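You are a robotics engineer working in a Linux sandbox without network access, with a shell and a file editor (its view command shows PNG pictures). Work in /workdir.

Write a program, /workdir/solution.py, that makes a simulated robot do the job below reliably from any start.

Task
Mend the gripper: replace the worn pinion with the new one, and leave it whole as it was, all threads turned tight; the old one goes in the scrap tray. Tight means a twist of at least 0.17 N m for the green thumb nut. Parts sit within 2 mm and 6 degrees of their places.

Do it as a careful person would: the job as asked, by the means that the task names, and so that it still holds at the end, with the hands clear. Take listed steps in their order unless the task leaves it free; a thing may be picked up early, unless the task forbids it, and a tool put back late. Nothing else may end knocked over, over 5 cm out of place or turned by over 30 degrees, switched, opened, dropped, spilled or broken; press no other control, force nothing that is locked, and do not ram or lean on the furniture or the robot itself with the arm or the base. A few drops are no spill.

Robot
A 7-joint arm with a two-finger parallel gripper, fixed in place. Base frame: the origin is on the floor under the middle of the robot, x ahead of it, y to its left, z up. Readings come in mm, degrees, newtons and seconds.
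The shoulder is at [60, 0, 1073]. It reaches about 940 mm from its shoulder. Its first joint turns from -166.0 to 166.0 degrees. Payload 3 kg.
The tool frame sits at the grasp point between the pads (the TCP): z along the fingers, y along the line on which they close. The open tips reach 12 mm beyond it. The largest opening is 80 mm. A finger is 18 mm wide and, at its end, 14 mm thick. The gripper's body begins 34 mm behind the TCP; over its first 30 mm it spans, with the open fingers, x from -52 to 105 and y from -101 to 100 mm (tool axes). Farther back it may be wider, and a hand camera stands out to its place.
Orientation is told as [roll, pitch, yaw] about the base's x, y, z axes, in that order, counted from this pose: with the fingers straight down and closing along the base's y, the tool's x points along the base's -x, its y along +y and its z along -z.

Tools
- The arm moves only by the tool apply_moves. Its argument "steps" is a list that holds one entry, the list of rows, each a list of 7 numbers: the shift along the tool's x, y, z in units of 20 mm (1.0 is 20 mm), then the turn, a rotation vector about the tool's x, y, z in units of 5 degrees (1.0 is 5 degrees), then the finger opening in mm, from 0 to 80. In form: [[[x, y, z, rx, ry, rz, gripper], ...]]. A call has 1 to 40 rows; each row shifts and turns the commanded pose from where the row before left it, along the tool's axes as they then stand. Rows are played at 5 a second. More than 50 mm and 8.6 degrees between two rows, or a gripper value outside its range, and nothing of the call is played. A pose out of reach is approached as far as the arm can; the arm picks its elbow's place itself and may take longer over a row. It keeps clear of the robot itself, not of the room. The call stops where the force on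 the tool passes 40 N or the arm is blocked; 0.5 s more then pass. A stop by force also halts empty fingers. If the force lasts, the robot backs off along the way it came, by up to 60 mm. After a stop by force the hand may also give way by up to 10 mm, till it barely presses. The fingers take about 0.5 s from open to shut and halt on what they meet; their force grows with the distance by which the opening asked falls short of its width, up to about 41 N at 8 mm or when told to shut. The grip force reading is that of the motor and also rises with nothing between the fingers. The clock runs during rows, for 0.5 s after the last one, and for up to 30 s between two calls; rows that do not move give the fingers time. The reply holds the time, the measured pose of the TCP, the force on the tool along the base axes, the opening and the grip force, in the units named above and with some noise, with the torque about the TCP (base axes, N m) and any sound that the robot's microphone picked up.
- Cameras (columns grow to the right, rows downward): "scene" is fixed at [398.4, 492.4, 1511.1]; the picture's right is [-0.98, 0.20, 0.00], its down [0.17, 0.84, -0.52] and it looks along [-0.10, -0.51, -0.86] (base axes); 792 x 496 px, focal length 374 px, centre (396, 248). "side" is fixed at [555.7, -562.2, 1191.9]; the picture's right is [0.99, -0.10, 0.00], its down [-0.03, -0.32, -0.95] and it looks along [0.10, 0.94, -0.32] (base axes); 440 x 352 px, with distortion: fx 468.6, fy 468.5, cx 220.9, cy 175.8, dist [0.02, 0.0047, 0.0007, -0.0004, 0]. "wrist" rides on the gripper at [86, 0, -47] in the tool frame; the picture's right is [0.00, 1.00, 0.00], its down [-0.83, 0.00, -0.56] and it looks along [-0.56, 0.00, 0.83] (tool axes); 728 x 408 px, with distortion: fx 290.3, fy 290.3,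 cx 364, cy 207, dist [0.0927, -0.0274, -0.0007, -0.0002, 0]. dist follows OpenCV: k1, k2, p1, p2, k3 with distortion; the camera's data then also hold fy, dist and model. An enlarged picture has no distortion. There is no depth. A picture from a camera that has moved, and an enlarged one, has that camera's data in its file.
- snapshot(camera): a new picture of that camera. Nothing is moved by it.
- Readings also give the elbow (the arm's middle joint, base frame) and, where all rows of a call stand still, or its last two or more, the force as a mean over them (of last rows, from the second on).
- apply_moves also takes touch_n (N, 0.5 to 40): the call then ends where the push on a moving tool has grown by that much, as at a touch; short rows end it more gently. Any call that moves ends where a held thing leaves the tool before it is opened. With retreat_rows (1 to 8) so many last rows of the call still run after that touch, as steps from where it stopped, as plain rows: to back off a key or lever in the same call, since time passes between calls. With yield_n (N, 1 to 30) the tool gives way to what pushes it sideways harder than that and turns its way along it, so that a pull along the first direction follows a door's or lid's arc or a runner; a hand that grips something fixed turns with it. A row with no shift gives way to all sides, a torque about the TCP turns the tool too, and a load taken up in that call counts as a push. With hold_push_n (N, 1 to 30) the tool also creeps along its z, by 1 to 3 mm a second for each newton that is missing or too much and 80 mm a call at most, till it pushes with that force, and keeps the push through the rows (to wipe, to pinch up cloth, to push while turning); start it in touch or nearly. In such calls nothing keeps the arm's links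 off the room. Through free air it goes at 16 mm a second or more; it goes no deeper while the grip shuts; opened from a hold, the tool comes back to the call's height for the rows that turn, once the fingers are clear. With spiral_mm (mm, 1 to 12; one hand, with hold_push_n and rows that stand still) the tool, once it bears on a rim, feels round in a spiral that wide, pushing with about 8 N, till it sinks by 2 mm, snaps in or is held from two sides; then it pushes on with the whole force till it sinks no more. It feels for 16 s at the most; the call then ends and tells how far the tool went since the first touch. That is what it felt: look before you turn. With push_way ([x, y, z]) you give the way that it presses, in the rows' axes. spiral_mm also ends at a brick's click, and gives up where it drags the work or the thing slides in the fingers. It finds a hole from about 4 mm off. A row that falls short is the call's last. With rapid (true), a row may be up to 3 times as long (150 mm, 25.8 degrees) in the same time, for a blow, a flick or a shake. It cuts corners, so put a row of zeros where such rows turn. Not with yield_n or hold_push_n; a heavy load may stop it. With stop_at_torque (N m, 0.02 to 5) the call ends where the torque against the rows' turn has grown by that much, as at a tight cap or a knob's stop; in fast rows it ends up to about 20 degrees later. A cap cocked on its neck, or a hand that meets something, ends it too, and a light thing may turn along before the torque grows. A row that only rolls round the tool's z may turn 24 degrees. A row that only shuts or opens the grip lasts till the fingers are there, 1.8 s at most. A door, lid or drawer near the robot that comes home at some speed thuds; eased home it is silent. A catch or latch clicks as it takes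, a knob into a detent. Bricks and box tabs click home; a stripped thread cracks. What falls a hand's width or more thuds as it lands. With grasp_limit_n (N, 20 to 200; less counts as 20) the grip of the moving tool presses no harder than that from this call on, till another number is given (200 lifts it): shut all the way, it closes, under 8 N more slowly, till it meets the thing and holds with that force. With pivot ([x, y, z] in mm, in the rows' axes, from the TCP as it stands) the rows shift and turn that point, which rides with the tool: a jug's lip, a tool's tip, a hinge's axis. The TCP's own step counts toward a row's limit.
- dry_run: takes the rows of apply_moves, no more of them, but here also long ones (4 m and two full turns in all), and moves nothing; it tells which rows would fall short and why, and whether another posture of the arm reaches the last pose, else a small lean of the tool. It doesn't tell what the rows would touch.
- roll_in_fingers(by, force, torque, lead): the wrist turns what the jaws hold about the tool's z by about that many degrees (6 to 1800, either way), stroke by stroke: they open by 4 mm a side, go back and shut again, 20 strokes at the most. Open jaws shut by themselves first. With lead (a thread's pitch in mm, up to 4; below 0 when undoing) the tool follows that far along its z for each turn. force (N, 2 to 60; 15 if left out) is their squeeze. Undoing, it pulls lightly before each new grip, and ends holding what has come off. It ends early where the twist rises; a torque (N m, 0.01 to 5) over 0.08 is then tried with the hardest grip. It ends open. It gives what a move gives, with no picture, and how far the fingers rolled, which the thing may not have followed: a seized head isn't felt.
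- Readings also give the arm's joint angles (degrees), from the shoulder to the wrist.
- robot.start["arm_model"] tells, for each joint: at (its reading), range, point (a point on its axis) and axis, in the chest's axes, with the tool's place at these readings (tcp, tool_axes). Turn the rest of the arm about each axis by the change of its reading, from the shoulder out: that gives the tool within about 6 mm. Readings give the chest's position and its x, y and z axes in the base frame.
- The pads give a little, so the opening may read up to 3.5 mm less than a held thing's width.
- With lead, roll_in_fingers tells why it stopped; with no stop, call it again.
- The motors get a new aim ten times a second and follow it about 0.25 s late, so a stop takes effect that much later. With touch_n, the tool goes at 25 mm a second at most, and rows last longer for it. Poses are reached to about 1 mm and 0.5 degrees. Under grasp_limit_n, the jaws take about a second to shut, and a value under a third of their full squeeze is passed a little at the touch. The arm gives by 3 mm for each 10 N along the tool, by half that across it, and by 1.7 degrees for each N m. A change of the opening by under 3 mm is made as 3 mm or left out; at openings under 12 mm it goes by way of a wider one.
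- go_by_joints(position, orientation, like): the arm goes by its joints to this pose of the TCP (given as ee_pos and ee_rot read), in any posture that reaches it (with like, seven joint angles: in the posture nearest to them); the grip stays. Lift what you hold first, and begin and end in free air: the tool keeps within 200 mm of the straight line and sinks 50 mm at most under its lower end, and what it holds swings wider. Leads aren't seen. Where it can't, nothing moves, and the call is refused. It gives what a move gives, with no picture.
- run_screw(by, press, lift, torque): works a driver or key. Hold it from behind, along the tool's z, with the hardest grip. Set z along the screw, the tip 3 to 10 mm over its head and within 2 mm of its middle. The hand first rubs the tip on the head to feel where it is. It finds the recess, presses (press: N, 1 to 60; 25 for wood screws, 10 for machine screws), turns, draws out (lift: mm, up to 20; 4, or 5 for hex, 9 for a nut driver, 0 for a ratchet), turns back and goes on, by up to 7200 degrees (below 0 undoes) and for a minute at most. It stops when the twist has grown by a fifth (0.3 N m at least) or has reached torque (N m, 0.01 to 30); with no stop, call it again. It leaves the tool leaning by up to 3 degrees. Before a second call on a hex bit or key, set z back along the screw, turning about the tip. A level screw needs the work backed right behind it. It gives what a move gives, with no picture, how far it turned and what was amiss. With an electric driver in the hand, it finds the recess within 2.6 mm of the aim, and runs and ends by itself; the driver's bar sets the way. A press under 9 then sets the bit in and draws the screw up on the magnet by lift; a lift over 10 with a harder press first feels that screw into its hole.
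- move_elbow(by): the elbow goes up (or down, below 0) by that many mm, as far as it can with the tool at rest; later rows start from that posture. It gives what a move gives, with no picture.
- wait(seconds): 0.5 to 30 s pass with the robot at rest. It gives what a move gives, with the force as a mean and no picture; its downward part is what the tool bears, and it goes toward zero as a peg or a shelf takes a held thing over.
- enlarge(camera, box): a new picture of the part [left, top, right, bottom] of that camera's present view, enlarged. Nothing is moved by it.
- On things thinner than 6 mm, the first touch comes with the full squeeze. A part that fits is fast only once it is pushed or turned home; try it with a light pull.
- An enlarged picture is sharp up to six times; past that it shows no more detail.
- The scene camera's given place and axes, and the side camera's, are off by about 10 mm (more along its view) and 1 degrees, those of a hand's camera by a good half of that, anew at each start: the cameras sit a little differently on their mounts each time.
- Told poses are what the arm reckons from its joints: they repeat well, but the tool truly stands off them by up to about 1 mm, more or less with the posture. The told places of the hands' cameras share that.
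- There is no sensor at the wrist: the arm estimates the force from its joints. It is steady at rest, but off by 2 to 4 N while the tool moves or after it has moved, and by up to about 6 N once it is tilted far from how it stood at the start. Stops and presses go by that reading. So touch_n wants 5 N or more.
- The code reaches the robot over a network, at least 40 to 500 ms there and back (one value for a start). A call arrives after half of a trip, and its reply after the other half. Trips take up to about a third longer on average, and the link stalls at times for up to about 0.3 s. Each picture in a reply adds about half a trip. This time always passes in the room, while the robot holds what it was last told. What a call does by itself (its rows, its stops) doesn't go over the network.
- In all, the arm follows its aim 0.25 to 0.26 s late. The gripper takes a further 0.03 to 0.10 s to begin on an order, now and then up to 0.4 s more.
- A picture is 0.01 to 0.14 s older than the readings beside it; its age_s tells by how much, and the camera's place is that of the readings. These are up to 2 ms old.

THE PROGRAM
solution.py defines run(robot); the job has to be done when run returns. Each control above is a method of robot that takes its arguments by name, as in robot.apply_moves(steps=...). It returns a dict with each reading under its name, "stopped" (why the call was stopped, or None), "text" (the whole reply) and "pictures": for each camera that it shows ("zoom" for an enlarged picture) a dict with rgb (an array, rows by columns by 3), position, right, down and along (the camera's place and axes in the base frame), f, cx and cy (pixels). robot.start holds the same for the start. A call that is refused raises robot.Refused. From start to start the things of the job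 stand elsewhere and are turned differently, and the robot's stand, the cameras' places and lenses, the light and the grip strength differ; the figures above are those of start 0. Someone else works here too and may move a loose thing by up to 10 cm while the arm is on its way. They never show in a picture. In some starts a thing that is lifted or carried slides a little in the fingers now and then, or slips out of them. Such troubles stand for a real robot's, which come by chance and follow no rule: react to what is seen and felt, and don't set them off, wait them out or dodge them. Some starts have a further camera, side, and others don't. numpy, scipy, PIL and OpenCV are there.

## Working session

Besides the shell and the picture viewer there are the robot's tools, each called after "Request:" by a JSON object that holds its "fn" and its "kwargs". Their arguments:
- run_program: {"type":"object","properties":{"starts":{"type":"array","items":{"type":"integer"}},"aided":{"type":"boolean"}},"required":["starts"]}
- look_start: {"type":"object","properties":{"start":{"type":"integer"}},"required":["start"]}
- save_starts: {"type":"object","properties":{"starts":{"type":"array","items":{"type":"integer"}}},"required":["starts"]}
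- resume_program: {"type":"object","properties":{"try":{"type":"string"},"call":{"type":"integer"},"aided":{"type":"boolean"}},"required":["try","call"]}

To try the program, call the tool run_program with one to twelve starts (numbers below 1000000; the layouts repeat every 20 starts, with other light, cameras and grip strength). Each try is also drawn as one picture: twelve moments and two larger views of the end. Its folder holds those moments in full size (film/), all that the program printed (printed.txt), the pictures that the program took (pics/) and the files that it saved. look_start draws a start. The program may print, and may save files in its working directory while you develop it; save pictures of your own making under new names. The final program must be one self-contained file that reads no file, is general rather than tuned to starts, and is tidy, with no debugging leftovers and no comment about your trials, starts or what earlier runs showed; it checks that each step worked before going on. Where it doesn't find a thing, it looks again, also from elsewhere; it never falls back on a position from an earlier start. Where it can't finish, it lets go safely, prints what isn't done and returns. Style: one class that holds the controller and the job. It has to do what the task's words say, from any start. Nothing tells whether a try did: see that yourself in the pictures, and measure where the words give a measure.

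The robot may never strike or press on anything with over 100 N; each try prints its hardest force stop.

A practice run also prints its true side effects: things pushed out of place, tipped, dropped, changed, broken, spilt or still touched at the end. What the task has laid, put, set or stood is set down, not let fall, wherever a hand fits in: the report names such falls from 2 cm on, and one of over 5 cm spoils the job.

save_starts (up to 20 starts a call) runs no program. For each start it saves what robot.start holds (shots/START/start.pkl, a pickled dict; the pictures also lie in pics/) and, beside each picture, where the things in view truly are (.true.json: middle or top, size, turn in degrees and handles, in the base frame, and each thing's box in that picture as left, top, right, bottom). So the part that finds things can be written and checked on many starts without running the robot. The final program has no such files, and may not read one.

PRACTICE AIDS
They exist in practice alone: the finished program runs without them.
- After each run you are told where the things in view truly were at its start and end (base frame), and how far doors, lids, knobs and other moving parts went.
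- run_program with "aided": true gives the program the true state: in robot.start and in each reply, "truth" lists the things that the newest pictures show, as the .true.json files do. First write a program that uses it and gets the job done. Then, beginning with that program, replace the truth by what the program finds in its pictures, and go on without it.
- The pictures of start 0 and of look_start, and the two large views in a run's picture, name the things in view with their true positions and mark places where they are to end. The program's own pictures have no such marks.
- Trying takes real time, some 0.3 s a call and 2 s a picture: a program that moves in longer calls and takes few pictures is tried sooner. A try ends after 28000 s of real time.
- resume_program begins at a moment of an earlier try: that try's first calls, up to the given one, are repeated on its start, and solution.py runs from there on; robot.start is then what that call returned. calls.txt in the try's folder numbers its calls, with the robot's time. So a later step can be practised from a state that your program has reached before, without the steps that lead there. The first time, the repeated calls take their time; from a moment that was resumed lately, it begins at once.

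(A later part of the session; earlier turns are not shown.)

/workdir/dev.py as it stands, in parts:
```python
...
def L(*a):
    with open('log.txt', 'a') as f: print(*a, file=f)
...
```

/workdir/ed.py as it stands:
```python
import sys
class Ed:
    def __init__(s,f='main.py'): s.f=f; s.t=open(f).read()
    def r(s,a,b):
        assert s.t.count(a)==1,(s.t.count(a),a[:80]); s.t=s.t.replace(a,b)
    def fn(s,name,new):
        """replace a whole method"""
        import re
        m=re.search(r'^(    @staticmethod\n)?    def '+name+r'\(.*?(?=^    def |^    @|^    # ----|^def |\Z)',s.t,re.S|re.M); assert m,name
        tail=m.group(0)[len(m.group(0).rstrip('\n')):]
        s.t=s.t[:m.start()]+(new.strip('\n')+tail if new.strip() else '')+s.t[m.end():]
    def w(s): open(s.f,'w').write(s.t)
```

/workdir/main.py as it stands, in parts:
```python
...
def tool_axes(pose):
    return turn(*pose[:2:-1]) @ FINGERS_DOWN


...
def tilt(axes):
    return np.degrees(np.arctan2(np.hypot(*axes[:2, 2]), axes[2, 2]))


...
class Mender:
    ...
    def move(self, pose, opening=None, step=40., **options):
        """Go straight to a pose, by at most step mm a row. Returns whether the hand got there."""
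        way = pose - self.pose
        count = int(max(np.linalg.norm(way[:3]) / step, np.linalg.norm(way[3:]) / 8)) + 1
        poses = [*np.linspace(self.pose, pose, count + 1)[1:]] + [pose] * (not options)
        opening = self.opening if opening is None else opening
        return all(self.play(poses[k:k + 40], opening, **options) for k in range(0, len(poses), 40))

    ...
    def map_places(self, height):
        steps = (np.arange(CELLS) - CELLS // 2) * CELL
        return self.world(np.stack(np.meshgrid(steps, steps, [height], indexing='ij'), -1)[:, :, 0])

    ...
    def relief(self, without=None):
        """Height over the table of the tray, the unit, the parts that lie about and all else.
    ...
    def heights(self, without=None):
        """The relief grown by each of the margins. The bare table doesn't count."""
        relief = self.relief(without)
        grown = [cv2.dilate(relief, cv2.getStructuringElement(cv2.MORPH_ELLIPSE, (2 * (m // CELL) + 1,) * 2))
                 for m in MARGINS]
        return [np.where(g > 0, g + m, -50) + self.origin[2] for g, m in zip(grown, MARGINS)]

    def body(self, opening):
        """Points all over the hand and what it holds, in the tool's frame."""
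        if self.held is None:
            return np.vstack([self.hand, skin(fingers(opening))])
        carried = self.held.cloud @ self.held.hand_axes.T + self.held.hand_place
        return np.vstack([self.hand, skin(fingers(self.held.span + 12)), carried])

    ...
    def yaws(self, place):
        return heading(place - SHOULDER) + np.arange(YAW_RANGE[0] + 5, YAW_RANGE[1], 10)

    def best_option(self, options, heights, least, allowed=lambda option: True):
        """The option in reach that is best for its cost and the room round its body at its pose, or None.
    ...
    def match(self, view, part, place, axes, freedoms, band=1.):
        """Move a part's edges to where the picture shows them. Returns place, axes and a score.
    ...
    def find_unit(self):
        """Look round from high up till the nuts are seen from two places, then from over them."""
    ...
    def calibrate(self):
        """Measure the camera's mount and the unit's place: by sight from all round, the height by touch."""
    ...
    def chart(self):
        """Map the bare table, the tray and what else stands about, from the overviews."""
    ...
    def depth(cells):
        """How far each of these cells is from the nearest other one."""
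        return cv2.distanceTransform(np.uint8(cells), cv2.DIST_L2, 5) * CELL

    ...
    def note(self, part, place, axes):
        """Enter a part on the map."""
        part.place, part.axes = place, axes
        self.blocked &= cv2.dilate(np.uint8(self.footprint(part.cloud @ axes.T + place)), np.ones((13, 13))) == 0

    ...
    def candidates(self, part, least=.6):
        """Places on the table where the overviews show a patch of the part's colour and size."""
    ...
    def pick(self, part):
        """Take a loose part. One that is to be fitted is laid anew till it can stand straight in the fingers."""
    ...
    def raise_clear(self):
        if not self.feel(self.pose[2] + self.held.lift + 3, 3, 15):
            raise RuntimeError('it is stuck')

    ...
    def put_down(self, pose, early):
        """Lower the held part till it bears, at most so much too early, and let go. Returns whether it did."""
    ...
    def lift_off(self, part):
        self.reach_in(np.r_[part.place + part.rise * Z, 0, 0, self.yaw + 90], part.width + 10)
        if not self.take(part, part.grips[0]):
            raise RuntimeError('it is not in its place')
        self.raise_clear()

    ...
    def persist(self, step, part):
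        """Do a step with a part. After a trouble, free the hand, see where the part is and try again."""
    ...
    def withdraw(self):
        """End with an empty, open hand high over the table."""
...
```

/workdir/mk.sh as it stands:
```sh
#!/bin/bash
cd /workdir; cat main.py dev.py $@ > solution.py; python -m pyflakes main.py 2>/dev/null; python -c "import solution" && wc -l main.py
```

Request:
{"fn": "run_program", "kwargs": {"starts": [3019,3013,3017,3011,3006,3004,3021,3023,3025,3028], "aided": true}}

```text
start 3019: the program ran to its end; ended at 931 s after 456 calls; force stops 0; side effects: none; picture: runs/038_start3019/film.png
truly, at the start (base frame, mm): gripper jaw middle [646.0, 433.0, 811.0], turned -45.0 degrees; gripper jaw middle [620.0, 437.0, 811.0], turned 135.0 degrees; pinion middle [524.0, 626.0, 731.0], turned -91.0 degrees; gripper bridge middle [633.0, 435.0, 810.0], turned -45.0 degrees; green thumb nut middle [599.0, 401.0, 822.0], turned -45.0 degrees; green thumb nut middle [667.0, 469.0, 822.0], turned -45.0 degrees; worn pinion middle [633.0, 435.0, 789.0], turned -45.0 degrees; scrap top [803.0, 294.0, 724.0], turned -45.0 degrees
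truly, at the end (base frame, mm): gripper jaw middle [646.0, 433.0, 811.0], turned -45.0 degrees; gripper jaw middle [618.0, 439.0, 811.0], turned 135.0 degrees; pinion middle [633.0, 435.0, 789.0], turned 52.0 degrees; gripper bridge middle [633.0, 436.0, 810.0], turned 135.0 degrees; green thumb nut middle [599.0, 401.0, 822.0], turned -14.0 degrees; green thumb nut middle [647.0, 501.0, 726.0], turned 68.0 degrees; worn pinion middle [798.0, 293.0, 735.0], turned -113.0 degrees; scrap top [803.0, 294.0, 724.0], turned -45.0 degrees; gripper leaflet middle [877.0, 562.0, 853.0], turned -43.0 degrees; scrap tray middle [803.0, 294.0, 734.0], turned -45.0 degrees
Trouble with the collar: it slipped out of the fingers.
Trouble with the bridge: it slipped out of the fingers.
Trouble with the far nut: it slipped out of the fingers.
Trouble with the far nut: there is no room to take it.
Trouble with the far nut: there is no room to take it.
Trouble with the far nut: there is no room to take it.
Stopped: the troubles with the far nut did not end. Not done: fit the far nut, check the jaws.
END calls 456 t 930 cpu 108

start 3013: the program ran to its end; ended at 935 s after 456 calls; force stops 0; side effects: none; picture: runs/038_start3013/film.png
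truly, at the start (base frame, mm): gripper jaw middle [646.0, 362.0, 811.0], turned -45.0 degrees; gripper jaw middle [620.0, 366.0, 811.0], turned 135.0 degrees; pinion middle [536.0, 390.0, 731.0], turned -163.0 degrees; gripper bridge middle [633.0, 364.0, 810.0], turned -45.0 degrees; green thumb nut middle [599.0, 330.0, 822.0], turned -45.0 degrees; green thumb nut middle [667.0, 398.0, 822.0], turned -45.0 degrees; worn pinion middle [633.0, 364.0, 789.0], turned -45.0 degrees; scrap top [803.0, 223.0, 724.0], turned -45.0 degrees; USB cable connector middle [699.0, -53.0, 723.0], turned -135.0 degrees; USB cable connector middle [775.0, -46.0, 723.0], turned 45.0 degrees; USB cable middle [778.0, -56.0, 722.0]
truly, at the end (base frame, mm): gripper jaw middle [648.0, 360.0, 811.0], turned -45.0 degrees; gripper jaw middle [619.0, 367.0, 811.0], turned 135.0 degrees; pinion middle [633.0, 364.0, 789.0], turned -50.0 degrees; gripper bridge middle [633.0, 364.0, 810.0], turned -45.0 degrees; green thumb nut middle [599.0, 330.0, 822.0], turned -17.0 degrees; green thumb nut middle [618.0, 396.0, 795.0], turned 137.0 degrees; worn pinion middle [807.0, 222.0, 735.0], turned -107.0 degrees; scrap top [803.0, 223.0, 724.0], turned -45.0 degrees; gripper leaflet middle [721.0, 566.0, 853.0], turned -42.0 degrees; scrap tray middle [803.0, 223.0, 734.0], turned -45.0 degrees
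Trouble with the bridge: it slipped out of the fingers.
Trouble with the far nut: it slipped out of the fingers.
Trouble with the far nut: there is no room to take it.
Trouble with the far nut: there is no room to take it.
Trouble with the far nut: there is no room to take it.
Stopped: the troubles with the far nut did not end. Not done: fit the far nut, check the jaws.
END calls 456 t 935 cpu 187

start 3017: the program ran to its end; ended at 3399 s after 1136 calls; force stops 1, the hardest at 40 N; side effects: none; picture: runs/038_start3017/film.png
truly, at the start (base frame, mm): gripper jaw middle [717.0, 362.0, 811.0], turned -45.0 degrees; gripper jaw middle [690.0, 367.0, 811.0], turned 135.0 degrees; pinion middle [698.0, 218.0, 731.0], turned -86.0 degrees; brass collar middle [704.0, 364.0, 804.0], turned -45.0 degrees; gripper bridge middle [704.0, 364.0, 810.0], turned -45.0 degrees; green thumb nut middle [670.0, 330.0, 822.0], turned -45.0 degrees; green thumb nut middle [737.0, 398.0, 822.0], turned -45.0 degrees; worn pinion middle [704.0, 364.0, 789.0], turned -45.0 degrees; scrap top [873.0, 223.0, 724.0], turned -45.0 degrees
truly, at the end (base frame, mm): gripper jaw middle [717.0, 362.0, 811.0], turned -44.0 degrees; gripper jaw middle [691.0, 366.0, 811.0], turned 135.0 degrees; pinion middle [704.0, 365.0, 789.0], turned 7.0 degrees; brass collar middle [703.0, 364.0, 804.0], turned -39.0 degrees; gripper bridge middle [548.0, 322.0, 736.0], turned -160.0 degrees; green thumb nut middle [476.0, 404.0, 726.0], turned -63.0 degrees; green thumb nut middle [647.0, 506.0, 726.0], turned -45.0 degrees; worn pinion middle [871.0, 225.0, 735.0], turned -150.0 degrees; scrap top [874.0, 223.0, 724.0], turned -45.0 degrees
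Trouble with the near nut: it slipped out of the fingers.
Trouble with the bridge: it slipped out of the fingers.
Trouble with the bridge: it could not be taken.
Trouble with the bridge: it could not be taken.
Trouble with the bridge: it could not be taken.
Stopped: the troubles with the bridge did not end. Not done: fit the bridge, fit the near nut, fit the far nut, check the jaws.
END calls 1136 t 3398 cpu 1260

start 3011: the program ran to its end; ended at 830 s after 384 calls; force stops 0; side effects: none; picture: runs/038_start3011/film.png
truly, at the start (base frame, mm): gripper jaw middle [613.0, -251.0, 811.0], turned -90.0 degrees; gripper jaw middle [597.0, -229.0, 811.0], turned 90.0 degrees; pinion middle [592.0, -364.0, 731.0], turned -17.0 degrees; brass collar middle [605.0, -240.0, 804.0], turned -90.0 degrees; gripper bridge middle [605.0, -240.0, 810.0], turned -90.0 degrees; green thumb nut middle [557.0, -240.0, 822.0], turned -90.0 degrees; green thumb nut middle [653.0, -240.0, 822.0], turned -90.0 degrees; worn pinion middle [605.0, -240.0, 789.0], turned -90.0 degrees; scrap top [625.0, -460.0, 724.0], turned -90.0 degrees
truly, at the end (base frame, mm): gripper jaw middle [613.0, -250.0, 811.0], turned -90.0 degrees; gripper jaw middle [598.0, -229.0, 811.0], turned 90.0 degrees; pinion middle [605.0, -240.0, 789.0], turned 13.0 degrees; brass collar middle [605.0, -240.0, 804.0], turned -88.0 degrees; gripper bridge middle [605.0, -240.0, 810.0], turned -90.0 degrees; green thumb nut middle [557.0, -240.0, 822.0], turned -46.0 degrees; green thumb nut middle [653.0, -240.0, 822.0], turned 72.0 degrees; worn pinion middle [628.0, -458.0, 735.0], turned -152.0 degrees; scrap top [625.0, -460.0, 724.0], turned -90.0 degrees; gripper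 leaflet middle [874.0, -164.0, 853.0], turned -89.0 degrees; scrap tray middle [625.0, -460.0, 734.0], turned -90.0 degrees
The gripper is mended.
END calls 384 t 830 cpu 29

start 3006: the program ran to its end; ended at 786 s after 413 calls; force stops 0; side effects: none; picture: runs/038_start3006/film.png
truly, at the start (base frame, mm): gripper jaw middle [575.0, 433.0, 811.0], turned -45.0 degrees; gripper jaw middle [549.0, 437.0, 811.0], turned 135.0 degrees; pinion middle [316.0, 413.0, 731.0], turned 52.0 degrees; gripper bridge middle [562.0, 435.0, 810.0], turned -45.0 degrees; green thumb nut middle [528.0, 401.0, 822.0], turned -45.0 degrees; green thumb nut middle [596.0, 469.0, 822.0], turned -45.0 degrees; worn pinion middle [562.0, 435.0, 789.0], turned -45.0 degrees; scrap top [666.0, 357.0, 724.0], turned 136.0 degrees
truly, at the end (base frame, mm): gripper jaw middle [576.0, 432.0, 811.0], turned -45.0 degrees; gripper jaw middle [549.0, 437.0, 811.0], turned 135.0 degrees; pinion middle [562.0, 435.0, 789.0], turned 135.0 degrees; gripper bridge middle [562.0, 435.0, 810.0], turned -45.0 degrees; green thumb nut middle [528.0, 401.0, 822.0], turned -14.0 degrees; green thumb nut middle [596.0, 469.0, 822.0], turned -134.0 degrees; worn pinion middle [678.0, 343.0, 735.0], turned -158.0 degrees; scrap top [666.0, 357.0, 724.0], turned 136.0 degrees; gripper leaflet middle [776.0, 481.0, 853.0], turned -45.0 degrees; scrap tray middle [666.0, 357.0, 734.0], turned 136.0 degrees
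The gripper is mended.
END calls 413 t 786 cpu 40

start 3004: the program ran to its end; ended at 1001 s after 409 calls; force stops 0; side effects: gr bridge on the floor; picture: runs/038_start3004/film.png
truly, at the start (base frame, mm): gripper jaw middle [646.0, 221.0, 811.0], turned -45.0 degrees; gripper jaw middle [620.0, 225.0, 811.0], turned 135.0 degrees; pinion middle [746.0, 169.0, 731.0], turned 63.0 degrees; gripper bridge middle [633.0, 223.0, 810.0], turned -45.0 degrees; green thumb nut middle [599.0, 189.0, 822.0], turned -45.0 degrees; green thumb nut middle [667.0, 257.0, 822.0], turned -45.0 degrees; worn pinion middle [633.0, 223.0, 789.0], turned -45.0 degrees; scrap top [803.0, 81.0, 724.0], turned -45.0 degrees
truly, at the end (base frame, mm): gripper jaw middle [646.0, 221.0, 811.0], turned -45.0 degrees; gripper jaw middle [619.0, 226.0, 811.0], turned 135.0 degrees; pinion middle [633.0, 223.0, 789.0], turned 84.0 degrees; brass collar middle [633.0, 223.0, 804.0], turned -52.0 degrees; gripper bridge middle [718.0, 205.0, 20.0], turned -56.0 degrees; green thumb nut middle [587.0, 104.0, 726.0], turned -105.0 degrees; green thumb nut middle [769.0, 264.0, 726.0], turned 14.0 degrees; worn pinion middle [807.0, 81.0, 735.0], turned -109.0 degrees; scrap top [803.0, 81.0, 724.0], turned -45.0 degrees; gripper leaflet middle [923.0, 399.0, 853.0], turned -26.0 degrees; scrap tray middle [803.0, 81.0, 734.0], turned -45.0 degrees
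Trouble with the bridge: it slipped out of the fingers.
Trouble with the bridge: it was not found.
Trouble with the bridge: there is no room to take it.
Trouble with the bridge: it was not found.
Stopped: the troubles with the bridge did not end. Not done: fit the bridge, fit the near nut, fit the far nut, check the jaws.
END calls 409 t 1001 cpu 1235

start 3021: the program ran to its end; ended at 704 s after 370 calls; force stops 0; side effects: none; picture: runs/038_start3021/film.png
truly, at the start (base frame, mm): gripper jaw middle [575.0, 220.0, 811.0], turned -45.0 degrees; gripper jaw middle [549.0, 225.0, 811.0], turned 135.0 degrees; pinion middle [436.0, 186.0, 731.0], turned 126.0 degrees; gripper bridge middle [562.0, 223.0, 810.0], turned -45.0 degrees; green thumb nut middle [528.0, 189.0, 822.0], turned -45.0 degrees; green thumb nut middle [596.0, 257.0, 822.0], turned -45.0 degrees; worn pinion middle [562.0, 223.0, 789.0], turned -45.0 degrees; scrap top [513.0, 98.0, 724.0], turned 95.0 degrees; scrap tray middle [513.0, 98.0, 734.0], turned 95.0 degrees
truly, at the end (base frame, mm): gripper jaw middle [575.0, 220.0, 811.0], turned -45.0 degrees; gripper jaw middle [549.0, 225.0, 811.0], turned 135.0 degrees; pinion middle [562.0, 223.0, 789.0], turned -122.0 degrees; gripper bridge middle [563.0, 223.0, 810.0], turned -45.0 degrees; green thumb nut middle [528.0, 189.0, 822.0], turned 156.0 degrees; green thumb nut middle [596.0, 257.0, 822.0], turned -9.0 degrees; worn pinion middle [515.0, 98.0, 735.0], turned -156.0 degrees; scrap top [513.0, 98.0, 724.0], turned 95.0 degrees; scrap tray middle [513.0, 98.0, 734.0], turned 95.0 degrees; gripper leaflet middle [873.0, 372.0, 853.0], turned -54.0 degrees
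The gripper is mended.
END calls 370 t 704 cpu 28

start 3023: the program ran to its end; ended at 413 s after 196 calls; force stops 0; side effects: none; picture: runs/038_start3023/film.png
truly, at the start (base frame, mm): gripper jaw middle [575.0, 362.0, 811.0], turned -45.0 degrees; gripper jaw middle [549.0, 366.0, 811.0], turned 135.0 degrees; pinion middle [514.0, 511.0, 731.0], turned 136.0 degrees; gripper bridge middle [562.0, 364.0, 810.0], turned -45.0 degrees; green thumb nut middle [528.0, 330.0, 822.0], turned -45.0 degrees; green thumb nut middle [596.0, 398.0, 822.0], turned -45.0 degrees; worn pinion middle [562.0, 364.0, 789.0], turned -45.0 degrees; scrap top [493.0, 251.0, 724.0], turned 3.0 degrees; scrap tray middle [493.0, 251.0, 734.0], turned 3.0 degrees; USB cable connector middle [629.0, -53.0, 723.0], turned -135.0 degrees
truly, at the end (base frame, mm): gripper jaw middle [575.0, 362.0, 811.0], turned -45.0 degrees; gripper jaw middle [549.0, 366.0, 811.0], turned 135.0 degrees; pinion middle [514.0, 511.0, 731.0], turned 136.0 degrees; brass collar middle [507.0, 408.0, 730.0], turned -136.0 degrees; gripper bridge middle [676.0, 178.0, 740.0], turned -44.0 degrees; green thumb nut middle [427.0, 358.0, 726.0], turned -161.0 degrees; green thumb nut middle [710.0, 303.0, 726.0], turned 5.0 degrees; worn pinion middle [562.0, 364.0, 789.0], turned -45.0 degrees; scrap top [493.0, 251.0, 724.0], turned 3.0 degrees; gripper leaflet middle [648.0, 599.0, 853.0], turned -45.0 degrees; scrap tray middle [493.0, 251.0, 734.0], turned 3.0 degrees
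Trouble with the collar: it slipped out of the fingers.
Trouble with the collar: there is no room to take it.
Trouble with the collar: there is no room to take it.
Trouble with the collar: there is no room to take it.
Stopped: the troubles with the collar did not end. Not done: remove the collar, remove the worn pinion, fit the new pinion, fit the collar, fit the bridge, fit the near nut, fit the far nut, check the jaws.
END calls 196 t 413 cpu 82

start 3025: the program ran to its end; ended at 671 s after 360 calls; force stops 0; side effects: none; picture: runs/038_start3025/film.png
truly, at the start (base frame, mm): gripper jaw middle [611.0, 397.0, 811.0], turned -45.0 degrees; gripper jaw middle [584.0, 402.0, 811.0], turned 135.0 degrees; pinion middle [610.0, 190.0, 731.0], turned 158.0 degrees; gripper bridge middle [597.0, 400.0, 810.0], turned -45.0 degrees; green thumb nut middle [563.0, 366.0, 822.0], turned -45.0 degrees; green thumb nut middle [631.0, 434.0, 822.0], turned -45.0 degrees; worn pinion middle [597.0, 400.0, 789.0], turned -45.0 degrees; scrap top [767.0, 258.0, 724.0], turned -45.0 degrees; USB cable connector middle [664.0, -18.0, 723.0], turned -135.0 degrees
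truly, at the end (base frame, mm): gripper jaw middle [610.0, 397.0, 811.0], turned -45.0 degrees; gripper jaw middle [585.0, 401.0, 811.0], turned 135.0 degrees; pinion middle [597.0, 400.0, 789.0], turned -122.0 degrees; gripper bridge middle [597.0, 400.0, 810.0], turned -45.0 degrees; green thumb nut middle [563.0, 366.0, 822.0], turned -11.0 degrees; green thumb nut middle [631.0, 434.0, 822.0], turned -24.0 degrees; worn pinion middle [772.0, 256.0, 735.0], turned -113.0 degrees; scrap top [767.0, 258.0, 724.0], turned -45.0 degrees; gripper leaflet middle [700.0, 566.0, 853.0], turned -40.0 degrees; scrap tray middle [767.0, 258.0, 734.0], turned -45.0 degrees
The gripper is mended.
END calls 360 t 671 cpu 31

start 3028: the program ran to its end; ended at 228 s after 112 calls; force stops 0; side effects: none; picture: runs/038_start3028/film.png
truly, at the start (base frame, mm): gripper jaw middle [611.0, 256.0, 811.0], turned -45.0 degrees; gripper jaw middle [584.0, 260.0, 811.0], turned 135.0 degrees; pinion middle [379.0, 297.0, 731.0], turned 8.0 degrees; gripper bridge middle [598.0, 258.0, 810.0], turned -45.0 degrees; green thumb nut middle [564.0, 224.0, 822.0], turned -45.0 degrees; green thumb nut middle [631.0, 292.0, 822.0], turned -45.0 degrees; worn pinion middle [598.0, 258.0, 789.0], turned -45.0 degrees; scrap top [521.0, 178.0, 727.0], turned -162.0 degrees; USB cable connector middle [664.0, -160.0, 723.0], turned -135.0 degrees; USB cable connector middle [740.0, -152.0, 723.0], turned 45.0 degrees; USB cable middle [743.0, -162.0, 722.0]
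truly, at the end (base frame, mm): gripper jaw middle [611.0, 256.0, 811.0], turned -45.0 degrees; gripper jaw middle [584.0, 260.0, 811.0], turned 135.0 degrees; pinion middle [379.0, 297.0, 731.0], turned 8.0 degrees; gripper bridge middle [598.0, 258.0, 810.0], turned -45.0 degrees; green thumb nut middle [591.0, 187.0, 726.0], turned -11.0 degrees; green thumb nut middle [631.0, 292.0, 822.0], turned -45.0 degrees; worn pinion middle [598.0, 258.0, 789.0], turned -45.0 degrees; scrap top [521.0, 178.0, 727.0], turned -162.0 degrees; scrap tray middle [521.0, 177.0, 737.0], turned -162.0 degrees; gripper leaflet middle [730.0, 460.0, 853.0], turned -25.0 degrees
Trouble with the near nut: it slipped out of the fingers.
Trouble with the near nut: there is no room to take it.
Trouble with the near nut: there is no room to take it.
Trouble with the near nut: there is no room to take it.
Stopped: the troubles with the near nut did not end. Not done: remove the near nut, remove the far nut, remove the bridge, remove the collar, remove the worn pinion, fit the new pinion, fit the collar, fit the bridge, fit the near nut, fit the far nut, check the jaws.
END calls 112 t 228 cpu 51
```

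```bash
cd /workdir; python3 - <<'E'
import glob,re
for f in sorted(glob.glob('runs/*/log.txt')):
    t=open(f).read().split('\n')
    if any(l.startswith('PLAN') or l.startswith('DROP') for l in t): continue
    for i,l in enumerate(t):
        if 'TROUBLE' in l and 'slipped' in l:
            prev=[x for x in t[max(0,i-12):i] if x.startswith('#') and 'look' not in x][-2:]
            sh=[x for x in t[i:i+140] if 'SHAPE' in x][:1]
            print(f[5:-8].replace('start',''),l[8:].split(' it ')[0],'|',' -> '.join(re.search(r'(\S+) \[(.*?)\]',x).group(0) for x in prev),'| lands',re.search(r'at\[.*?\]',sh[0]).group(0) if sh else None)
E
```

```text
023_60 fit far nut | travel<thread_on [60.1 141.1 149.4] -> travel<thread_on [55.5 85.1 149.5] | lands at[57.1 101.5 7.1]
027_72 remove bridge | travel<put_down [76.1 173.1 176.7] -> travel<put_down [75.8 172.8 68.5] | lands at[76.1 170.4 19.7]
033_250 fit bridge | travel<thread_on [28.3 203.6 176.3] -> travel<thread_on [12.2 89.1 176.2] | lands at[29.8 142.1 20.0]
033_283 fit new pinion | grip<take [70.4 137.7 26.4] -> travel<thread_on [69.7 137.8 164.4] | lands at[69.9 137.9 11.8]
035_2014 remove collar | travel<put_down [-68.3 -131.7 42.6] -> feel<put_down [-67.6 -131.7 21.0] | lands at[-68.1 -131.3 4.9]
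035_2015 remove near nut | travel<put_down [-47.8 -0.1 135.7] -> travel<put_down [-96.6 42.4 135.7] | lands at[-93.1 37.4 7.2]
035_2015 remove bridge | travel<put_down [-0.6 0.3 177.6] -> travel<put_down [-131.4 -132.2 177.4] | lands at[-157.5 -198.8 19.8]
035_2015 remove bridge | travel<put_down [44.0 203.6 84.9] -> travel<put_down [44.0 203.8 70.2] | lands at[43.7 203.7 19.8]
```

```bash
cd /workdir; n=$(grep -n "DROP ('bridge'" runs/038_start3017/log.txt | cut -d: -f1); tail -n +$n runs/038_start3017/log.txt | grep -E 'GRASP|PUT|SHAPE.*score 0.(4[5-9]|[56])|TROUBLE|grip<take' | sed -E 's/views \[[^]]*\] from\[[^]]*\] //; s/true gripper bridge //; s/ cpu.*//; s/#([0-9]+) .*grip<take.* (w[0-9.]+) .*/take #\1 \2/; s/ bridge//; s/ +/ /g' | cut -c1-120 | head -48
```

```text
TROUBLE fit it slipped out of the fingers
 SHAPE at[-119.7 -55.8 19.0] tilt 178 x[0.14 -0.99 0.01] score 0.62 err[0.9 0.8 -0.5] tilt180
 GRASP [-122.5 -56.1 36.3] [-0.5 -32.0 53.4] grip -32,50 open 64 straight False cost 421
 PUT [-171.0 107.3 21.8] [0.0 48.0 159.6] tilt 98
 SHAPE at[-163.5 95.6 15.8] tilt 90 x[0.91 0.41 0.00] score 0.54 err[0.7 0.8 0.3] tilt90
 GRASP [-170.3 110.8 20.2] [-0.2 -26.0 159.2] grip -32,50 open 64 straight False cost 105
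 PUT [-172.5 96.0 14.5] [0.0 48.0 199.6] tilt 16
 SHAPE at[-133.5 79.0 16.3] tilt 105 x[0.43 0.90 0.00] score 0.50 err[1.1 1.2 -0.2] tilt110
 GRASP [-144.1 84.0 21.4] [-0.1 0.0 199.9] grip -32,50 open 64 straight False cost 223
 PUT [-173.7 96.7 17.4] [0.0 52.0 199.6] tilt 53
 SHAPE at[-152.2 86.0 15.6] tilt 88 x[0.43 0.90 0.00] score 0.55 err[0.7 1.1 0.1] tilt90
 GRASP [-167.6 93.2 19.3] [-0.3 -22.0 199.8] grip -32,50 open 64 straight False cost 110
 PUT [-171.5 95.6 14.5] [0.0 48.0 199.6] tilt 18
 SHAPE at[-152.0 81.5 15.7] tilt 88 x[0.48 0.88 0.01] score 0.52 err[0.9 0.9 0.2] tilt90
 GRASP [-167.0 89.7 19.4] [-0.3 -22.0 196.6] grip -32,50 open 64 straight False cost 110
 PUT [-171.6 95.6 14.5] [0.0 48.0 199.6] tilt 18
 SHAPE at[-142.0 83.1 15.4] tilt 88 x[0.43 0.90 -0.00] score 0.55 err[1.0 1.1 -0.1] tilt90
 GRASP [-153.0 88.3 17.0] [0.2 0.0 199.8] grip -32,50 open 64 straight False cost 157
 PUT [-172.1 95.9 15.5] [0.0 52.0 199.6] tilt 36
 SHAPE at[-136.9 80.2 15.3] tilt 88 x[0.43 0.90 0.00] score 0.54 err[0.5 1.0 -0.2] tilt90
 GRASP [-147.9 85.4 16.9] [-0.0 0.0 199.8] grip -32,50 open 64 straight False cost 156
 PUT [-171.8 95.7 15.8] [0.0 52.0 199.6] tilt 36
 SHAPE at[-146.4 85.2 15.5] tilt 88 x[0.43 0.90 0.00] score 0.55 err[0.8 0.3 0.0] tilt90
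 GRASP [-161.8 92.5 19.3] [-0.2 -22.0 199.5] grip -32,50 open 64 straight False cost 111
 PUT [-172.6 96.1 14.5] [0.0 48.0 199.6] tilt 18
 SHAPE at[-135.7 71.7 16.6] tilt 108 x[0.49 0.87 -0.00] score 0.58 err[1.0 0.3 0.1] tilt110
 GRASP [-151.0 80.3 22.4] [0.2 0.0 195.7] grip -32,50 open 64 straight False cost 267
 PUT [-178.4 98.9 14.5] [0.0 48.0 199.6] tilt 60
 SHAPE at[-158.7 92.7 15.3] tilt 88 x[0.46 0.89 -0.00] score 0.54 err[-0.1 0.8 -0.2] tilt90
 GRASP [-173.8 100.5 19.0] [0.1 -22.0 197.9] grip -32,50 open 64 straight False cost 109
 PUT [-172.2 95.9 14.5] [0.0 48.0 199.6] tilt 18
 SHAPE at[-155.3 88.1 15.2] tilt 88 x[0.44 0.90 -0.00] score 0.56 err[0.4 0.5 -0.3] tilt90
 GRASP [-170.6 95.5 18.9] [0.0 -22.0 199.2] grip -32,50 open 64 straight False cost 109
 PUT [-172.3 95.9 14.5] [0.0 48.0 199.6] tilt 18
 SHAPE at[-147.6 86.7 15.4] tilt 88 x[0.40 0.92 -0.00] score 0.54 err[0.3 1.1 -0.1] tilt90
 GRASP [-163.2 93.5 19.0] [0.1 -22.0 201.5] grip -32,50 open 64 straight False cost 108
 PUT [-172.7 96.1 14.5] [0.0 48.0 199.6] tilt 18
TROUBLE fit it could not be taken
 SHAPE at[-141.6 81.7 15.6] tilt 89 x[0.41 0.91 0.00] score 0.56 err[-0.0 1.1 0.1] tilt90
 GRASP [-152.7 86.7 17.3] [-0.1 0.0 200.6] grip -32,50 open 64 straight False cost 159
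 PUT [-171.7 95.7 15.2] [0.0 52.0 199.6] tilt 37
 SHAPE at[-136.3 78.8 15.7] tilt 89 x[0.43 0.90 -0.00] score 0.57 err[0.4 0.3 0.2] tilt90
 GRASP [-147.3 84.1 17.5] [0.2 0.0 199.5] grip -32,50 open 64 straight False cost 162
 PUT [-172.1 95.9 15.7] [0.0 52.0 199.6] tilt 38
 SHAPE at[-149.3 85.7 15.4] tilt 88 x[0.43 0.90 -0.00] score 0.54 err[0.1 0.2 -0.1] tilt90
 GRASP [-164.7 93.0 19.1] [0.1 -22.0 199.8] grip -32,50 open 64 straight False cost 110
 PUT [-172.4 96.0 14.5] [0.0 48.0 199.6] tilt 18
 SHAPE at[-142.3 83.8 15.6] tilt 88 x[0.43 0.90 -0.00] score 0.55 err[0.8 0.4 0.1] tilt90
```

```bash
cd /workdir; cat x1.py x2.py | cut -c1-200; python3 - <<'E'
import glob,re
# outcome of laying a part down with a small remaining tilt
for f in sorted(glob.glob('runs/0[123]*/log.txt')):
    t=open(f).read().split('\n'); o=[]
    for i,l in enumerate(t):
        g=re.match(r'\s+PUT (.*?) \[.*?\] \[\S+ (\S+) \S+\] tilt (\d+)',l)
        if g and abs(float(g[2]))>1 and int(g[3])<30:
            nx=[x for x in t[i+1:i+60] if re.search(r'(SHAPE|match inspect).*tilt\d+',x)]
            if nx: o.append(f"{g[1].split()[-1][:3]} l{float(g[2]):.0f} t{g[3]}>{re.search(r'tilt([0-9]+)',nx[0].split('err')[-1])[1]}")
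    if o and any('bri' in x for x in o): print(f[5:-8],'; '.join(x for x in o if 'bri' in x)[:200])
E
```

```text
from types import SimpleNamespace
import numpy as np
def run(robot):
    out=open('log.txt','w')
    def go(rows,**k):
        r=robot.apply_moves(steps=[rows],**k)
        n=min((t for t in r['truth'] if 'nut' in t['name']),key=lambda t:np.linalg.norm(np.array(t['centre'])-r['ee_pos']))
        print(f"{r['ee_rot'][2]:.0f} nut {n['yaw']:.0f} d {(r['ee_rot'][2]-n['yaw'])%360:.0f} Mz {r['moment'][2]} w{r['grip_width']}",r['stopped'] or '',[l for l in r['text'].split('\n') if 'heard' in
    robot.snapshot(camera='wrist')
    go([[0,0,0,0,0,0,0]]*3)
    go([[0,0,0,0,0,4.6,0]]*9)
    for k in range(14): go([[0,0,0,0,0,1,0]])
    go([[0,0,0,0,0,0,0]]*10)
    go([[0,0,0,0,0,0,33]]*2)
    go([[0,0,0,0,0,-4.6,33]]*9)
    go([[0,0,0,0,0,0,0]]*2)
    for k in range(14): go([[0,0,0,0,0,1,0]])
    for k in range(14): go([[0,0,0,0,0,-.6,0]])


def run(robot):
    m = Mender(robot); out = []
    for r in (400, 500, 600, 680, 760):
        for aside in (-95, -70, -45, 0, 45, 90, 135, 160, 185):
            for lean in (-21, 0, 20, 35, 48):
                pose = np.r_[SHOULDER[:2] + r * turn(15)[:2, 0], 737, 0, lean, 15 + aside]
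                poses = [*np.linspace(m.pose, at_height(pose, 860), 9)[1:], at_height(pose, 800), pose]; rows = []
                for before, after in zip([m.pose, *poses], poses):
                    back = tool_axes(before).T
                    spin = Rotation.from_matrix(back @ tool_axes(after)).as_rotvec(degrees=True)
                    rows.append([*map(float, back @ (after - before)[:3] / 20), *map(float, spin / 5), 80.])
                rep = robot.dry_run(steps=[rows])
                out.append((r, aside, lean, m.reachable(pose), {k: v for k, v in rep.items() if k != 'pictures'}))
    pickle.dump(out, open('dry.pkl', 'wb'))Traceback (most recent call last):
  File "<stdin>", line 9, in <module>
TypeError: 'NoneType' object is not subscriptable
```

```bash
cd /workdir; cat > t27.py <<'E'
import glob,re,sys
# outcome of laying a part down with a small remaining tilt
for f in sorted(glob.glob(sys.argv[1]+'/log.txt')):
    t=open(f).read().split('\n'); o=[]
    for i,l in enumerate(t):
        g=re.match(r'\s+PUT (.*?) \[.*?\] \[\S+ (\S+) \S+\] tilt (\d+)',l)
        if g and abs(float(g[2]))>1 and int(g[3])<int(sys.argv[2]):
            nx=[re.search(r'err\[.*?\] tilt(\d+)',x) for x in t[i+1:i+60] if re.search(r'(SHAPE|match inspect)',x)]
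            nx=[x for x in nx if x]
            if nx: o.append(f"{g[1].split()[-1][:3]} l{float(g[2]):.0f} t{g[3]}>{nx[0][1]}")
    if o: print(f[5:-8].replace('start',''),'; '.join(o)[:150])
E
python3 t27.py 'runs/0[123]*' 30 | grep -E 'bri|>[1-9][0-9]'; n=$(grep -n "PUT bridge.*tilt 18" runs/038_start3017/log.txt | head -1 | cut -d: -f1); sed -n "$((n-6)),$((n+12))p" runs/038_start3017/log.txt | cut -c1-130
```

```text
019_24 bri l48 t29>110
019_37 bri l48 t28>90
027_72 bri l-10 t0>0; col l-10 t10>0
035_2015 nut l-22 t0>0; bri l-32 t3>0; pin l10 t10>0
036_3013 pin l-22 t0>0; bri l48 t18>90; bri l48 t17>90; bri l48 t16>110; bri l48 t18>90; bri l48 t18>90; bri l64 t4>0; nut l48 t5>0
036_3017 nut l-22 t0>0; bri l64 t2>0
038_3013 pin l-22 t0>0; bri l64 t2>0
038_3017 pin l-16 t16>0; bri l48 t16>110; bri l48 t18>90; bri l48 t18>90; bri l48 t18>110; bri l48 t18>90; bri l48 t18>90; bri l48 t18>90; bri l48 t18>90; bri 
038_3019 col l-22 t0>180
#382 922s dropping<travel [-167.5 93.7 59.6] [-0.5 -22.0 -160.1] F[4.1 0.6 0.7] Mz-0.12 w63.6 g0 J[-17 60 56 104 -45 70 -140] 
#383 925s dropping<feel [-167.6 93.2 26.2] [-0.5 -22.0 -160.1] F[2.9 -0.3 0.9] Mz-0.18 w63.6 g0 J[-15 63 54 102 -47 67 -140] 
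#384 927s dropping<feel [-167.4 93.0 18.3] [-0.5 -21.9 -160.1] F[4.3 -0.2 0.8] Mz-0.12 w63.6 g0 J[-15 64 53 102 -47 67 -140] 
#385 928s dropping<grip [-167.5 92.9 18.3] [-0.4 -21.9 -160.1] F[4.3 -0.2 0.8] Mz-0.13 w49.6 g44 J[-15 64 53 102 -47 67 -140] 
#386 931s dropping<feel [-167.7 93.6 44.6] [-0.4 -21.9 -160.1] F[1.6 0.7 -0.9] Mz0.05 w49.6 g44 J[-16 61 55 104 -46 68 -140] 
== lay_aside 
   PUT bridge [-171.5 95.6 14.5] [0.0 48.0 199.6] tilt 18
#387 933s dropping<travel [-167.5 92.9 83.6] [-0.4 -22.0 -160.1] F[1.4 1.1 -0.9] Mz-0.09 w49.6 g44 J[-18 58 59 105 -44 71 -140] 
#388 936s dropping<travel [-172.1 95.3 83.8] [-0.1 48.0 -160.4] F[0.7 -0.7 -0.7] Mz0.01 w49.6 g44 J[-21 41 51 134 -145 41 -50] 
#389 937s dropping<travel [-171.5 95.3 43.5] [0.0 47.9 -160.4] F[1.9 -1.2 -0.8] Mz0.16 w49.6 g44 J[-19 48 48 131 -150 45 -50] 
#390 939s dropping<feel [-171.6 95.5 30.1] [0.0 48.0 -160.4] F[1.3 -1.4 0.1] Mz0.15 w49.6 g44 J[-18 50 47 131 -151 46 -49] 
#391 942s dropping<feel [-172.0 95.5 14.7] [0.0 47.9 -160.4] F[1.5 -0.1 1.0] Mz0.02 w49.6 g44 J[-16 52 45 130 -153 46 -48] stopped
#392 943s dropping<grip [-172.0 95.3 14.7] [0.0 47.9 -160.4] F[1.5 -0.4 1.4] Mz0.11 w59.6 g0 J[-16 52 45 130 -153 46 -48] 
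== locate bridge
== survey bridge
#393 945s dropping<travel [-172.1 94.3 78.9] [0.0 47.8 -160.5] F[0.1 0.6 0.2] Mz-0.12 w59.6 g0 J[-20 42 51 133 -146 41 -50] 
#394 951s dropping<travel [-134.6 84.9 202.0] [0.0 0.0 34.1] F[1.0 -2.1 -1.6] Mz-0.06 w49.6 g0 J[-25 36 63 116 -41 54 27] 
#395 look look_down<survey
#396 955s dropping<travel [-155.9 139.2 164.5] [0.0 0.0 -55.7] F[3.3 1.5 0.1] Mz-0.06 w49.6 g0 J[-7 26 46 124 -29 41 114] 
```

```bash
cd /workdir; python3 - <<'E'
from ed import Ed
e=Ed()
e.r("""        self.note(part, place, axes)
        return True

    def lay_aside""","""        self.note(part, place, axes)
        self.move(self.pose - np.r_[40 * tool_axes(self.pose)[:, 2], 0, 0, 0], step=5, touch_n=9)
        return True

    def lay_aside""")
e.r('''"""Lower the held part till it bears, at most so much too early, and let go. Returns whether it did."""''',
 '''"""Lower the held part till it bears, at most so much too early, let go and draw the fingers back along
        their length. Returns whether it did.
        """''')
e.w()
E
cat > x6.py <<'E'

# practice only: lay the bridge on its side, to practise righting it
def prepare(m):
    rng = np.random.default_rng(int(abs(m.pose[:3].sum() * 977 + m.lens['rgb'].sum())) % 2 ** 31)
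    def mend():
        m.find_unit(); m.calibrate(); m.chart()
        for place in m.candidates(m.new)[:1]: m.note(m.new, place + m.new.height / 2 * Z, m.axes)
        for part in m.nuts: m.persist(m.remove, part)
        m.lift_off(m.bridge)
        for k in range(3):
            room = m.depth(m.free & ~m.tray & (m.relief() == 0))[::8, ::8] - 62
            places = m.map_places(0)[::8, ::8][room > 20]; body = m.body(m.opening); options = []
            for spot in places[rng.permutation(len(places))[:40]]:
                if np.linalg.norm(spot - m.origin) > 260: continue
                for yaw in m.yaws(spot):
                    pose = np.r_[0, 0, 0, 0, 64, yaw]
                    foot = (body @ tool_axes(pose)[2]).min()
                    options.append(Record(cost=rng.random(), pose=pose + np.r_[spot - foot * Z, 0, 0, 0], body=body))
            best = m.best_option(options, m.heights(), 14)
            L('TIP', k); m.put_down(best.pose, 8)
            try: m.pick(m.bridge); m.raise_clear(); L('RIGHTED')
            except RuntimeError as x: L('TROUBLE', x); break
        m.withdraw()
    m.mend = mend
E
./mk.sh x6.py
```

```text
1301 main.py
```

Request:
{"fn": "run_program", "kwargs": {"starts": [3017,3013,3011,3008,3022,3030], "aided": true}}

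```text
start 3017: the program ran to its end; ended at 785 s after 290 calls; force stops 0; side effects: none; picture: runs/039_start3017/film.png
truly, at the start (base frame, mm): gripper jaw middle [717.0, 362.0, 811.0], turned -45.0 degrees; gripper jaw middle [690.0, 367.0, 811.0], turned 135.0 degrees; pinion middle [698.0, 218.0, 731.0], turned -86.0 degrees; brass collar middle [704.0, 364.0, 804.0], turned -45.0 degrees; gripper bridge middle [704.0, 364.0, 810.0], turned -45.0 degrees; green thumb nut middle [670.0, 330.0, 822.0], turned -45.0 degrees; green thumb nut middle [737.0, 398.0, 822.0], turned -45.0 degrees; worn pinion middle [704.0, 364.0, 789.0], turned -45.0 degrees; scrap top [873.0, 223.0, 724.0], turned -45.0 degrees
truly, at the end (base frame, mm): gripper jaw middle [717.0, 362.0, 811.0], turned -45.0 degrees; gripper jaw middle [690.0, 367.0, 811.0], turned 135.0 degrees; pinion middle [698.0, 218.0, 731.0], turned -86.0 degrees; brass collar middle [704.0, 364.0, 804.0], turned -45.0 degrees; gripper bridge middle [500.0, 382.0, 740.0], turned -81.0 degrees; green thumb nut middle [613.0, 269.0, 726.0], turned -143.0 degrees; green thumb nut middle [647.0, 506.0, 726.0], turned -46.0 degrees; worn pinion middle [704.0, 364.0, 789.0], turned -45.0 degrees; scrap top [873.0, 223.0, 724.0], turned -45.0 degrees
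END calls 290 t 784 cpu 297

start 3013: the program ran to its end; ended at 665 s after 255 calls; force stops 0; side effects: none; picture: runs/039_start3013/film.png
truly, at the start (base frame, mm): gripper jaw middle [646.0, 362.0, 811.0], turned -45.0 degrees; gripper jaw middle [620.0, 366.0, 811.0], turned 135.0 degrees; pinion middle [536.0, 390.0, 731.0], turned -163.0 degrees; gripper bridge middle [633.0, 364.0, 810.0], turned -45.0 degrees; green thumb nut middle [599.0, 330.0, 822.0], turned -45.0 degrees; green thumb nut middle [667.0, 398.0, 822.0], turned -45.0 degrees; worn pinion middle [633.0, 364.0, 789.0], turned -45.0 degrees; scrap top [803.0, 223.0, 724.0], turned -45.0 degrees; USB cable connector middle [699.0, -53.0, 723.0], turned -135.0 degrees; USB cable connector middle [775.0, -46.0, 723.0], turned 45.0 degrees; USB cable middle [778.0, -56.0, 722.0]
truly, at the end (base frame, mm): gripper jaw middle [646.0, 362.0, 811.0], turned -45.0 degrees; gripper jaw middle [620.0, 366.0, 811.0], turned 135.0 degrees; pinion middle [536.0, 390.0, 731.0], turned -163.0 degrees; brass collar middle [633.0, 364.0, 804.0], turned -45.0 degrees; gripper bridge middle [321.0, 443.0, 740.0], turned -76.0 degrees; green thumb nut middle [588.0, 245.0, 726.0], turned -113.0 degrees; green thumb nut middle [519.0, 471.0, 726.0], turned 156.0 degrees; worn pinion middle [633.0, 364.0, 789.0], turned -45.0 degrees; scrap top [803.0, 223.0, 724.0], turned -45.0 degrees; gripper leaflet middle [721.0, 566.0, 853.0], turned -42.0 degrees; scrap tray middle [803.0, 223.0, 734.0], turned -45.0 degrees
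END calls 255 t 665 cpu 645

start 3011: the program ran to its end; ended at 663 s after 253 calls; force stops 0; side effects: none; picture: runs/039_start3011/film.png
truly, at the start (base frame, mm): gripper jaw middle [613.0, -251.0, 811.0], turned -90.0 degrees; gripper jaw middle [597.0, -229.0, 811.0], turned 90.0 degrees; pinion middle [592.0, -364.0, 731.0], turned -17.0 degrees; brass collar middle [605.0, -240.0, 804.0], turned -90.0 degrees; gripper bridge middle [605.0, -240.0, 810.0], turned -90.0 degrees; green thumb nut middle [557.0, -240.0, 822.0], turned -90.0 degrees; green thumb nut middle [653.0, -240.0, 822.0], turned -90.0 degrees; worn pinion middle [605.0, -240.0, 789.0], turned -90.0 degrees; scrap top [625.0, -460.0, 724.0], turned -90.0 degrees
truly, at the end (base frame, mm): gripper jaw middle [613.0, -251.0, 811.0], turned -90.0 degrees; gripper jaw middle [597.0, -229.0, 811.0], turned 90.0 degrees; pinion middle [592.0, -364.0, 731.0], turned -17.0 degrees; brass collar middle [605.0, -240.0, 804.0], turned -90.0 degrees; gripper bridge middle [538.0, -37.0, 740.0], turned -104.0 degrees; green thumb nut middle [491.0, -292.0, 726.0], turned -148.0 degrees; green thumb nut middle [698.0, -355.0, 726.0], turned -43.0 degrees; worn pinion middle [605.0, -240.0, 789.0], turned -90.0 degrees; scrap top [625.0, -460.0, 724.0], turned -90.0 degrees; gripper leaflet middle [874.0, -164.0, 853.0], turned -89.0 degrees
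END calls 253 t 662 cpu 155

start 3008: the program ran to its end; ended at 285 s after 120 calls; force stops 0; side effects: gr bridge is still touched; picture: runs/039_start3008/film.png
truly, at the start (base frame, mm): gripper jaw middle [611.0, 256.0, 811.0], turned -45.0 degrees; gripper jaw middle [584.0, 261.0, 811.0], turned 135.0 degrees; pinion middle [379.0, 297.0, 731.0], turned 8.0 degrees; gripper bridge middle [597.0, 258.0, 810.0], turned -45.0 degrees; green thumb nut middle [564.0, 224.0, 822.0], turned -45.0 degrees; green thumb nut middle [631.0, 292.0, 822.0], turned -45.0 degrees; worn pinion middle [597.0, 258.0, 789.0], turned -45.0 degrees; scrap top [521.0, 178.0, 727.0], turned -162.0 degrees
truly, at the end (base frame, mm): gripper jaw middle [611.0, 256.0, 811.0], turned -45.0 degrees; gripper jaw middle [584.0, 261.0, 811.0], turned 135.0 degrees; pinion middle [379.0, 297.0, 731.0], turned 8.0 degrees; brass collar middle [597.0, 258.0, 804.0], turned -45.0 degrees; gripper bridge middle [597.0, 258.0, 836.0], turned -45.0 degrees; green thumb nut middle [643.0, 117.0, 726.0], turned -64.0 degrees; green thumb nut middle [745.0, 242.0, 726.0], turned 3.0 degrees; worn pinion middle [597.0, 258.0, 789.0], turned -45.0 degrees; scrap top [521.0, 178.0, 727.0], turned -162.0 degrees; scrap tray middle [520.0, 177.0, 737.0], turned -162.0 degrees; gripper leaflet middle [730.0, 461.0, 853.0], turned -25.0 degrees
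FAIL AttributeError("'NoneType' object has no attribute 'pose'") calls 120 t 285 cpu 9

start 3022: the program ran to its end; ended at 310 s after 158 calls; force stops 0; side effects: none; picture: runs/039_start3022/film.png
truly, at the start (base frame, mm): gripper jaw middle [563.0, -251.0, 811.0], turned -90.0 degrees; gripper jaw middle [547.0, -229.0, 811.0], turned 90.0 degrees; pinion middle [648.0, -331.0, 731.0], turned -71.0 degrees; gripper bridge middle [555.0, -240.0, 810.0], turned -90.0 degrees; green thumb nut middle [507.0, -240.0, 822.0], turned -90.0 degrees; green thumb nut middle [603.0, -240.0, 822.0], turned -90.0 degrees; worn pinion middle [555.0, -240.0, 789.0], turned -90.0 degrees; scrap top [435.0, -198.0, 724.0], turned 36.0 degrees; scrap tray middle [435.0, -198.0, 734.0], turned 36.0 degrees; USB cable connector middle [307.0, -582.0, 723.0], turned -180.0 degrees
truly, at the end (base frame, mm): gripper jaw middle [563.0, -251.0, 811.0], turned -90.0 degrees; gripper jaw middle [547.0, -229.0, 811.0], turned 90.0 degrees; pinion middle [648.0, -331.0, 731.0], turned -71.0 degrees; brass collar middle [555.0, -240.0, 804.0], turned -90.0 degrees; gripper bridge middle [430.0, -60.0, 736.0], turned -21.0 degrees; green thumb nut middle [391.0, -340.0, 726.0], turned 165.0 degrees; green thumb nut middle [711.0, -227.0, 726.0], turned 150.0 degrees; worn pinion middle [555.0, -240.0, 789.0], turned -90.0 degrees; scrap top [435.0, -198.0, 724.0], turned 36.0 degrees; scrap tray middle [435.0, -198.0, 734.0], turned 36.0 degrees
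Trouble with the near nut: it slipped out of the fingers.
FAIL RuntimeError('a pose is out of reach') calls 158 t 310 cpu 20

start 3030: the program ran to its end; ended at 252 s after 123 calls; force stops 0; side effects: gr bridge is still touched; picture: runs/039_start3030/film.png
truly, at the start (base frame, mm): gripper jaw middle [681.0, 327.0, 811.0], turned -45.0 degrees; gripper jaw middle [655.0, 331.0, 811.0], turned 135.0 degrees; pinion middle [523.0, 354.0, 731.0], turned 58.0 degrees; gripper bridge middle [668.0, 329.0, 810.0], turned -45.0 degrees; green thumb nut middle [634.0, 295.0, 822.0], turned -45.0 degrees; green thumb nut middle [702.0, 363.0, 822.0], turned -45.0 degrees; worn pinion middle [668.0, 329.0, 789.0], turned -45.0 degrees; scrap top [653.0, 211.0, 724.0], turned -52.0 degrees
truly, at the end (base frame, mm): gripper jaw middle [681.0, 327.0, 811.0], turned -45.0 degrees; gripper jaw middle [655.0, 331.0, 811.0], turned 135.0 degrees; pinion middle [523.0, 354.0, 731.0], turned 58.0 degrees; brass collar middle [668.0, 329.0, 804.0], turned -45.0 degrees; gripper bridge middle [557.0, 528.0, 846.0], turned 47.0 degrees; green thumb nut middle [544.0, 265.0, 726.0], turned -133.0 degrees; green thumb nut middle [805.0, 254.0, 726.0], turned -4.0 degrees; worn pinion middle [668.0, 329.0, 789.0], turned -45.0 degrees; scrap top [653.0, 211.0, 724.0], turned -52.0 degrees; gripper leaflet middle [879.0, 494.0, 853.0], turned -28.0 degrees; scrap tray middle [653.0, 211.0, 734.0], turned -52.0 degrees
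FAIL RuntimeError('a pose is out of reach') calls 123 t 252 cpu 9
```

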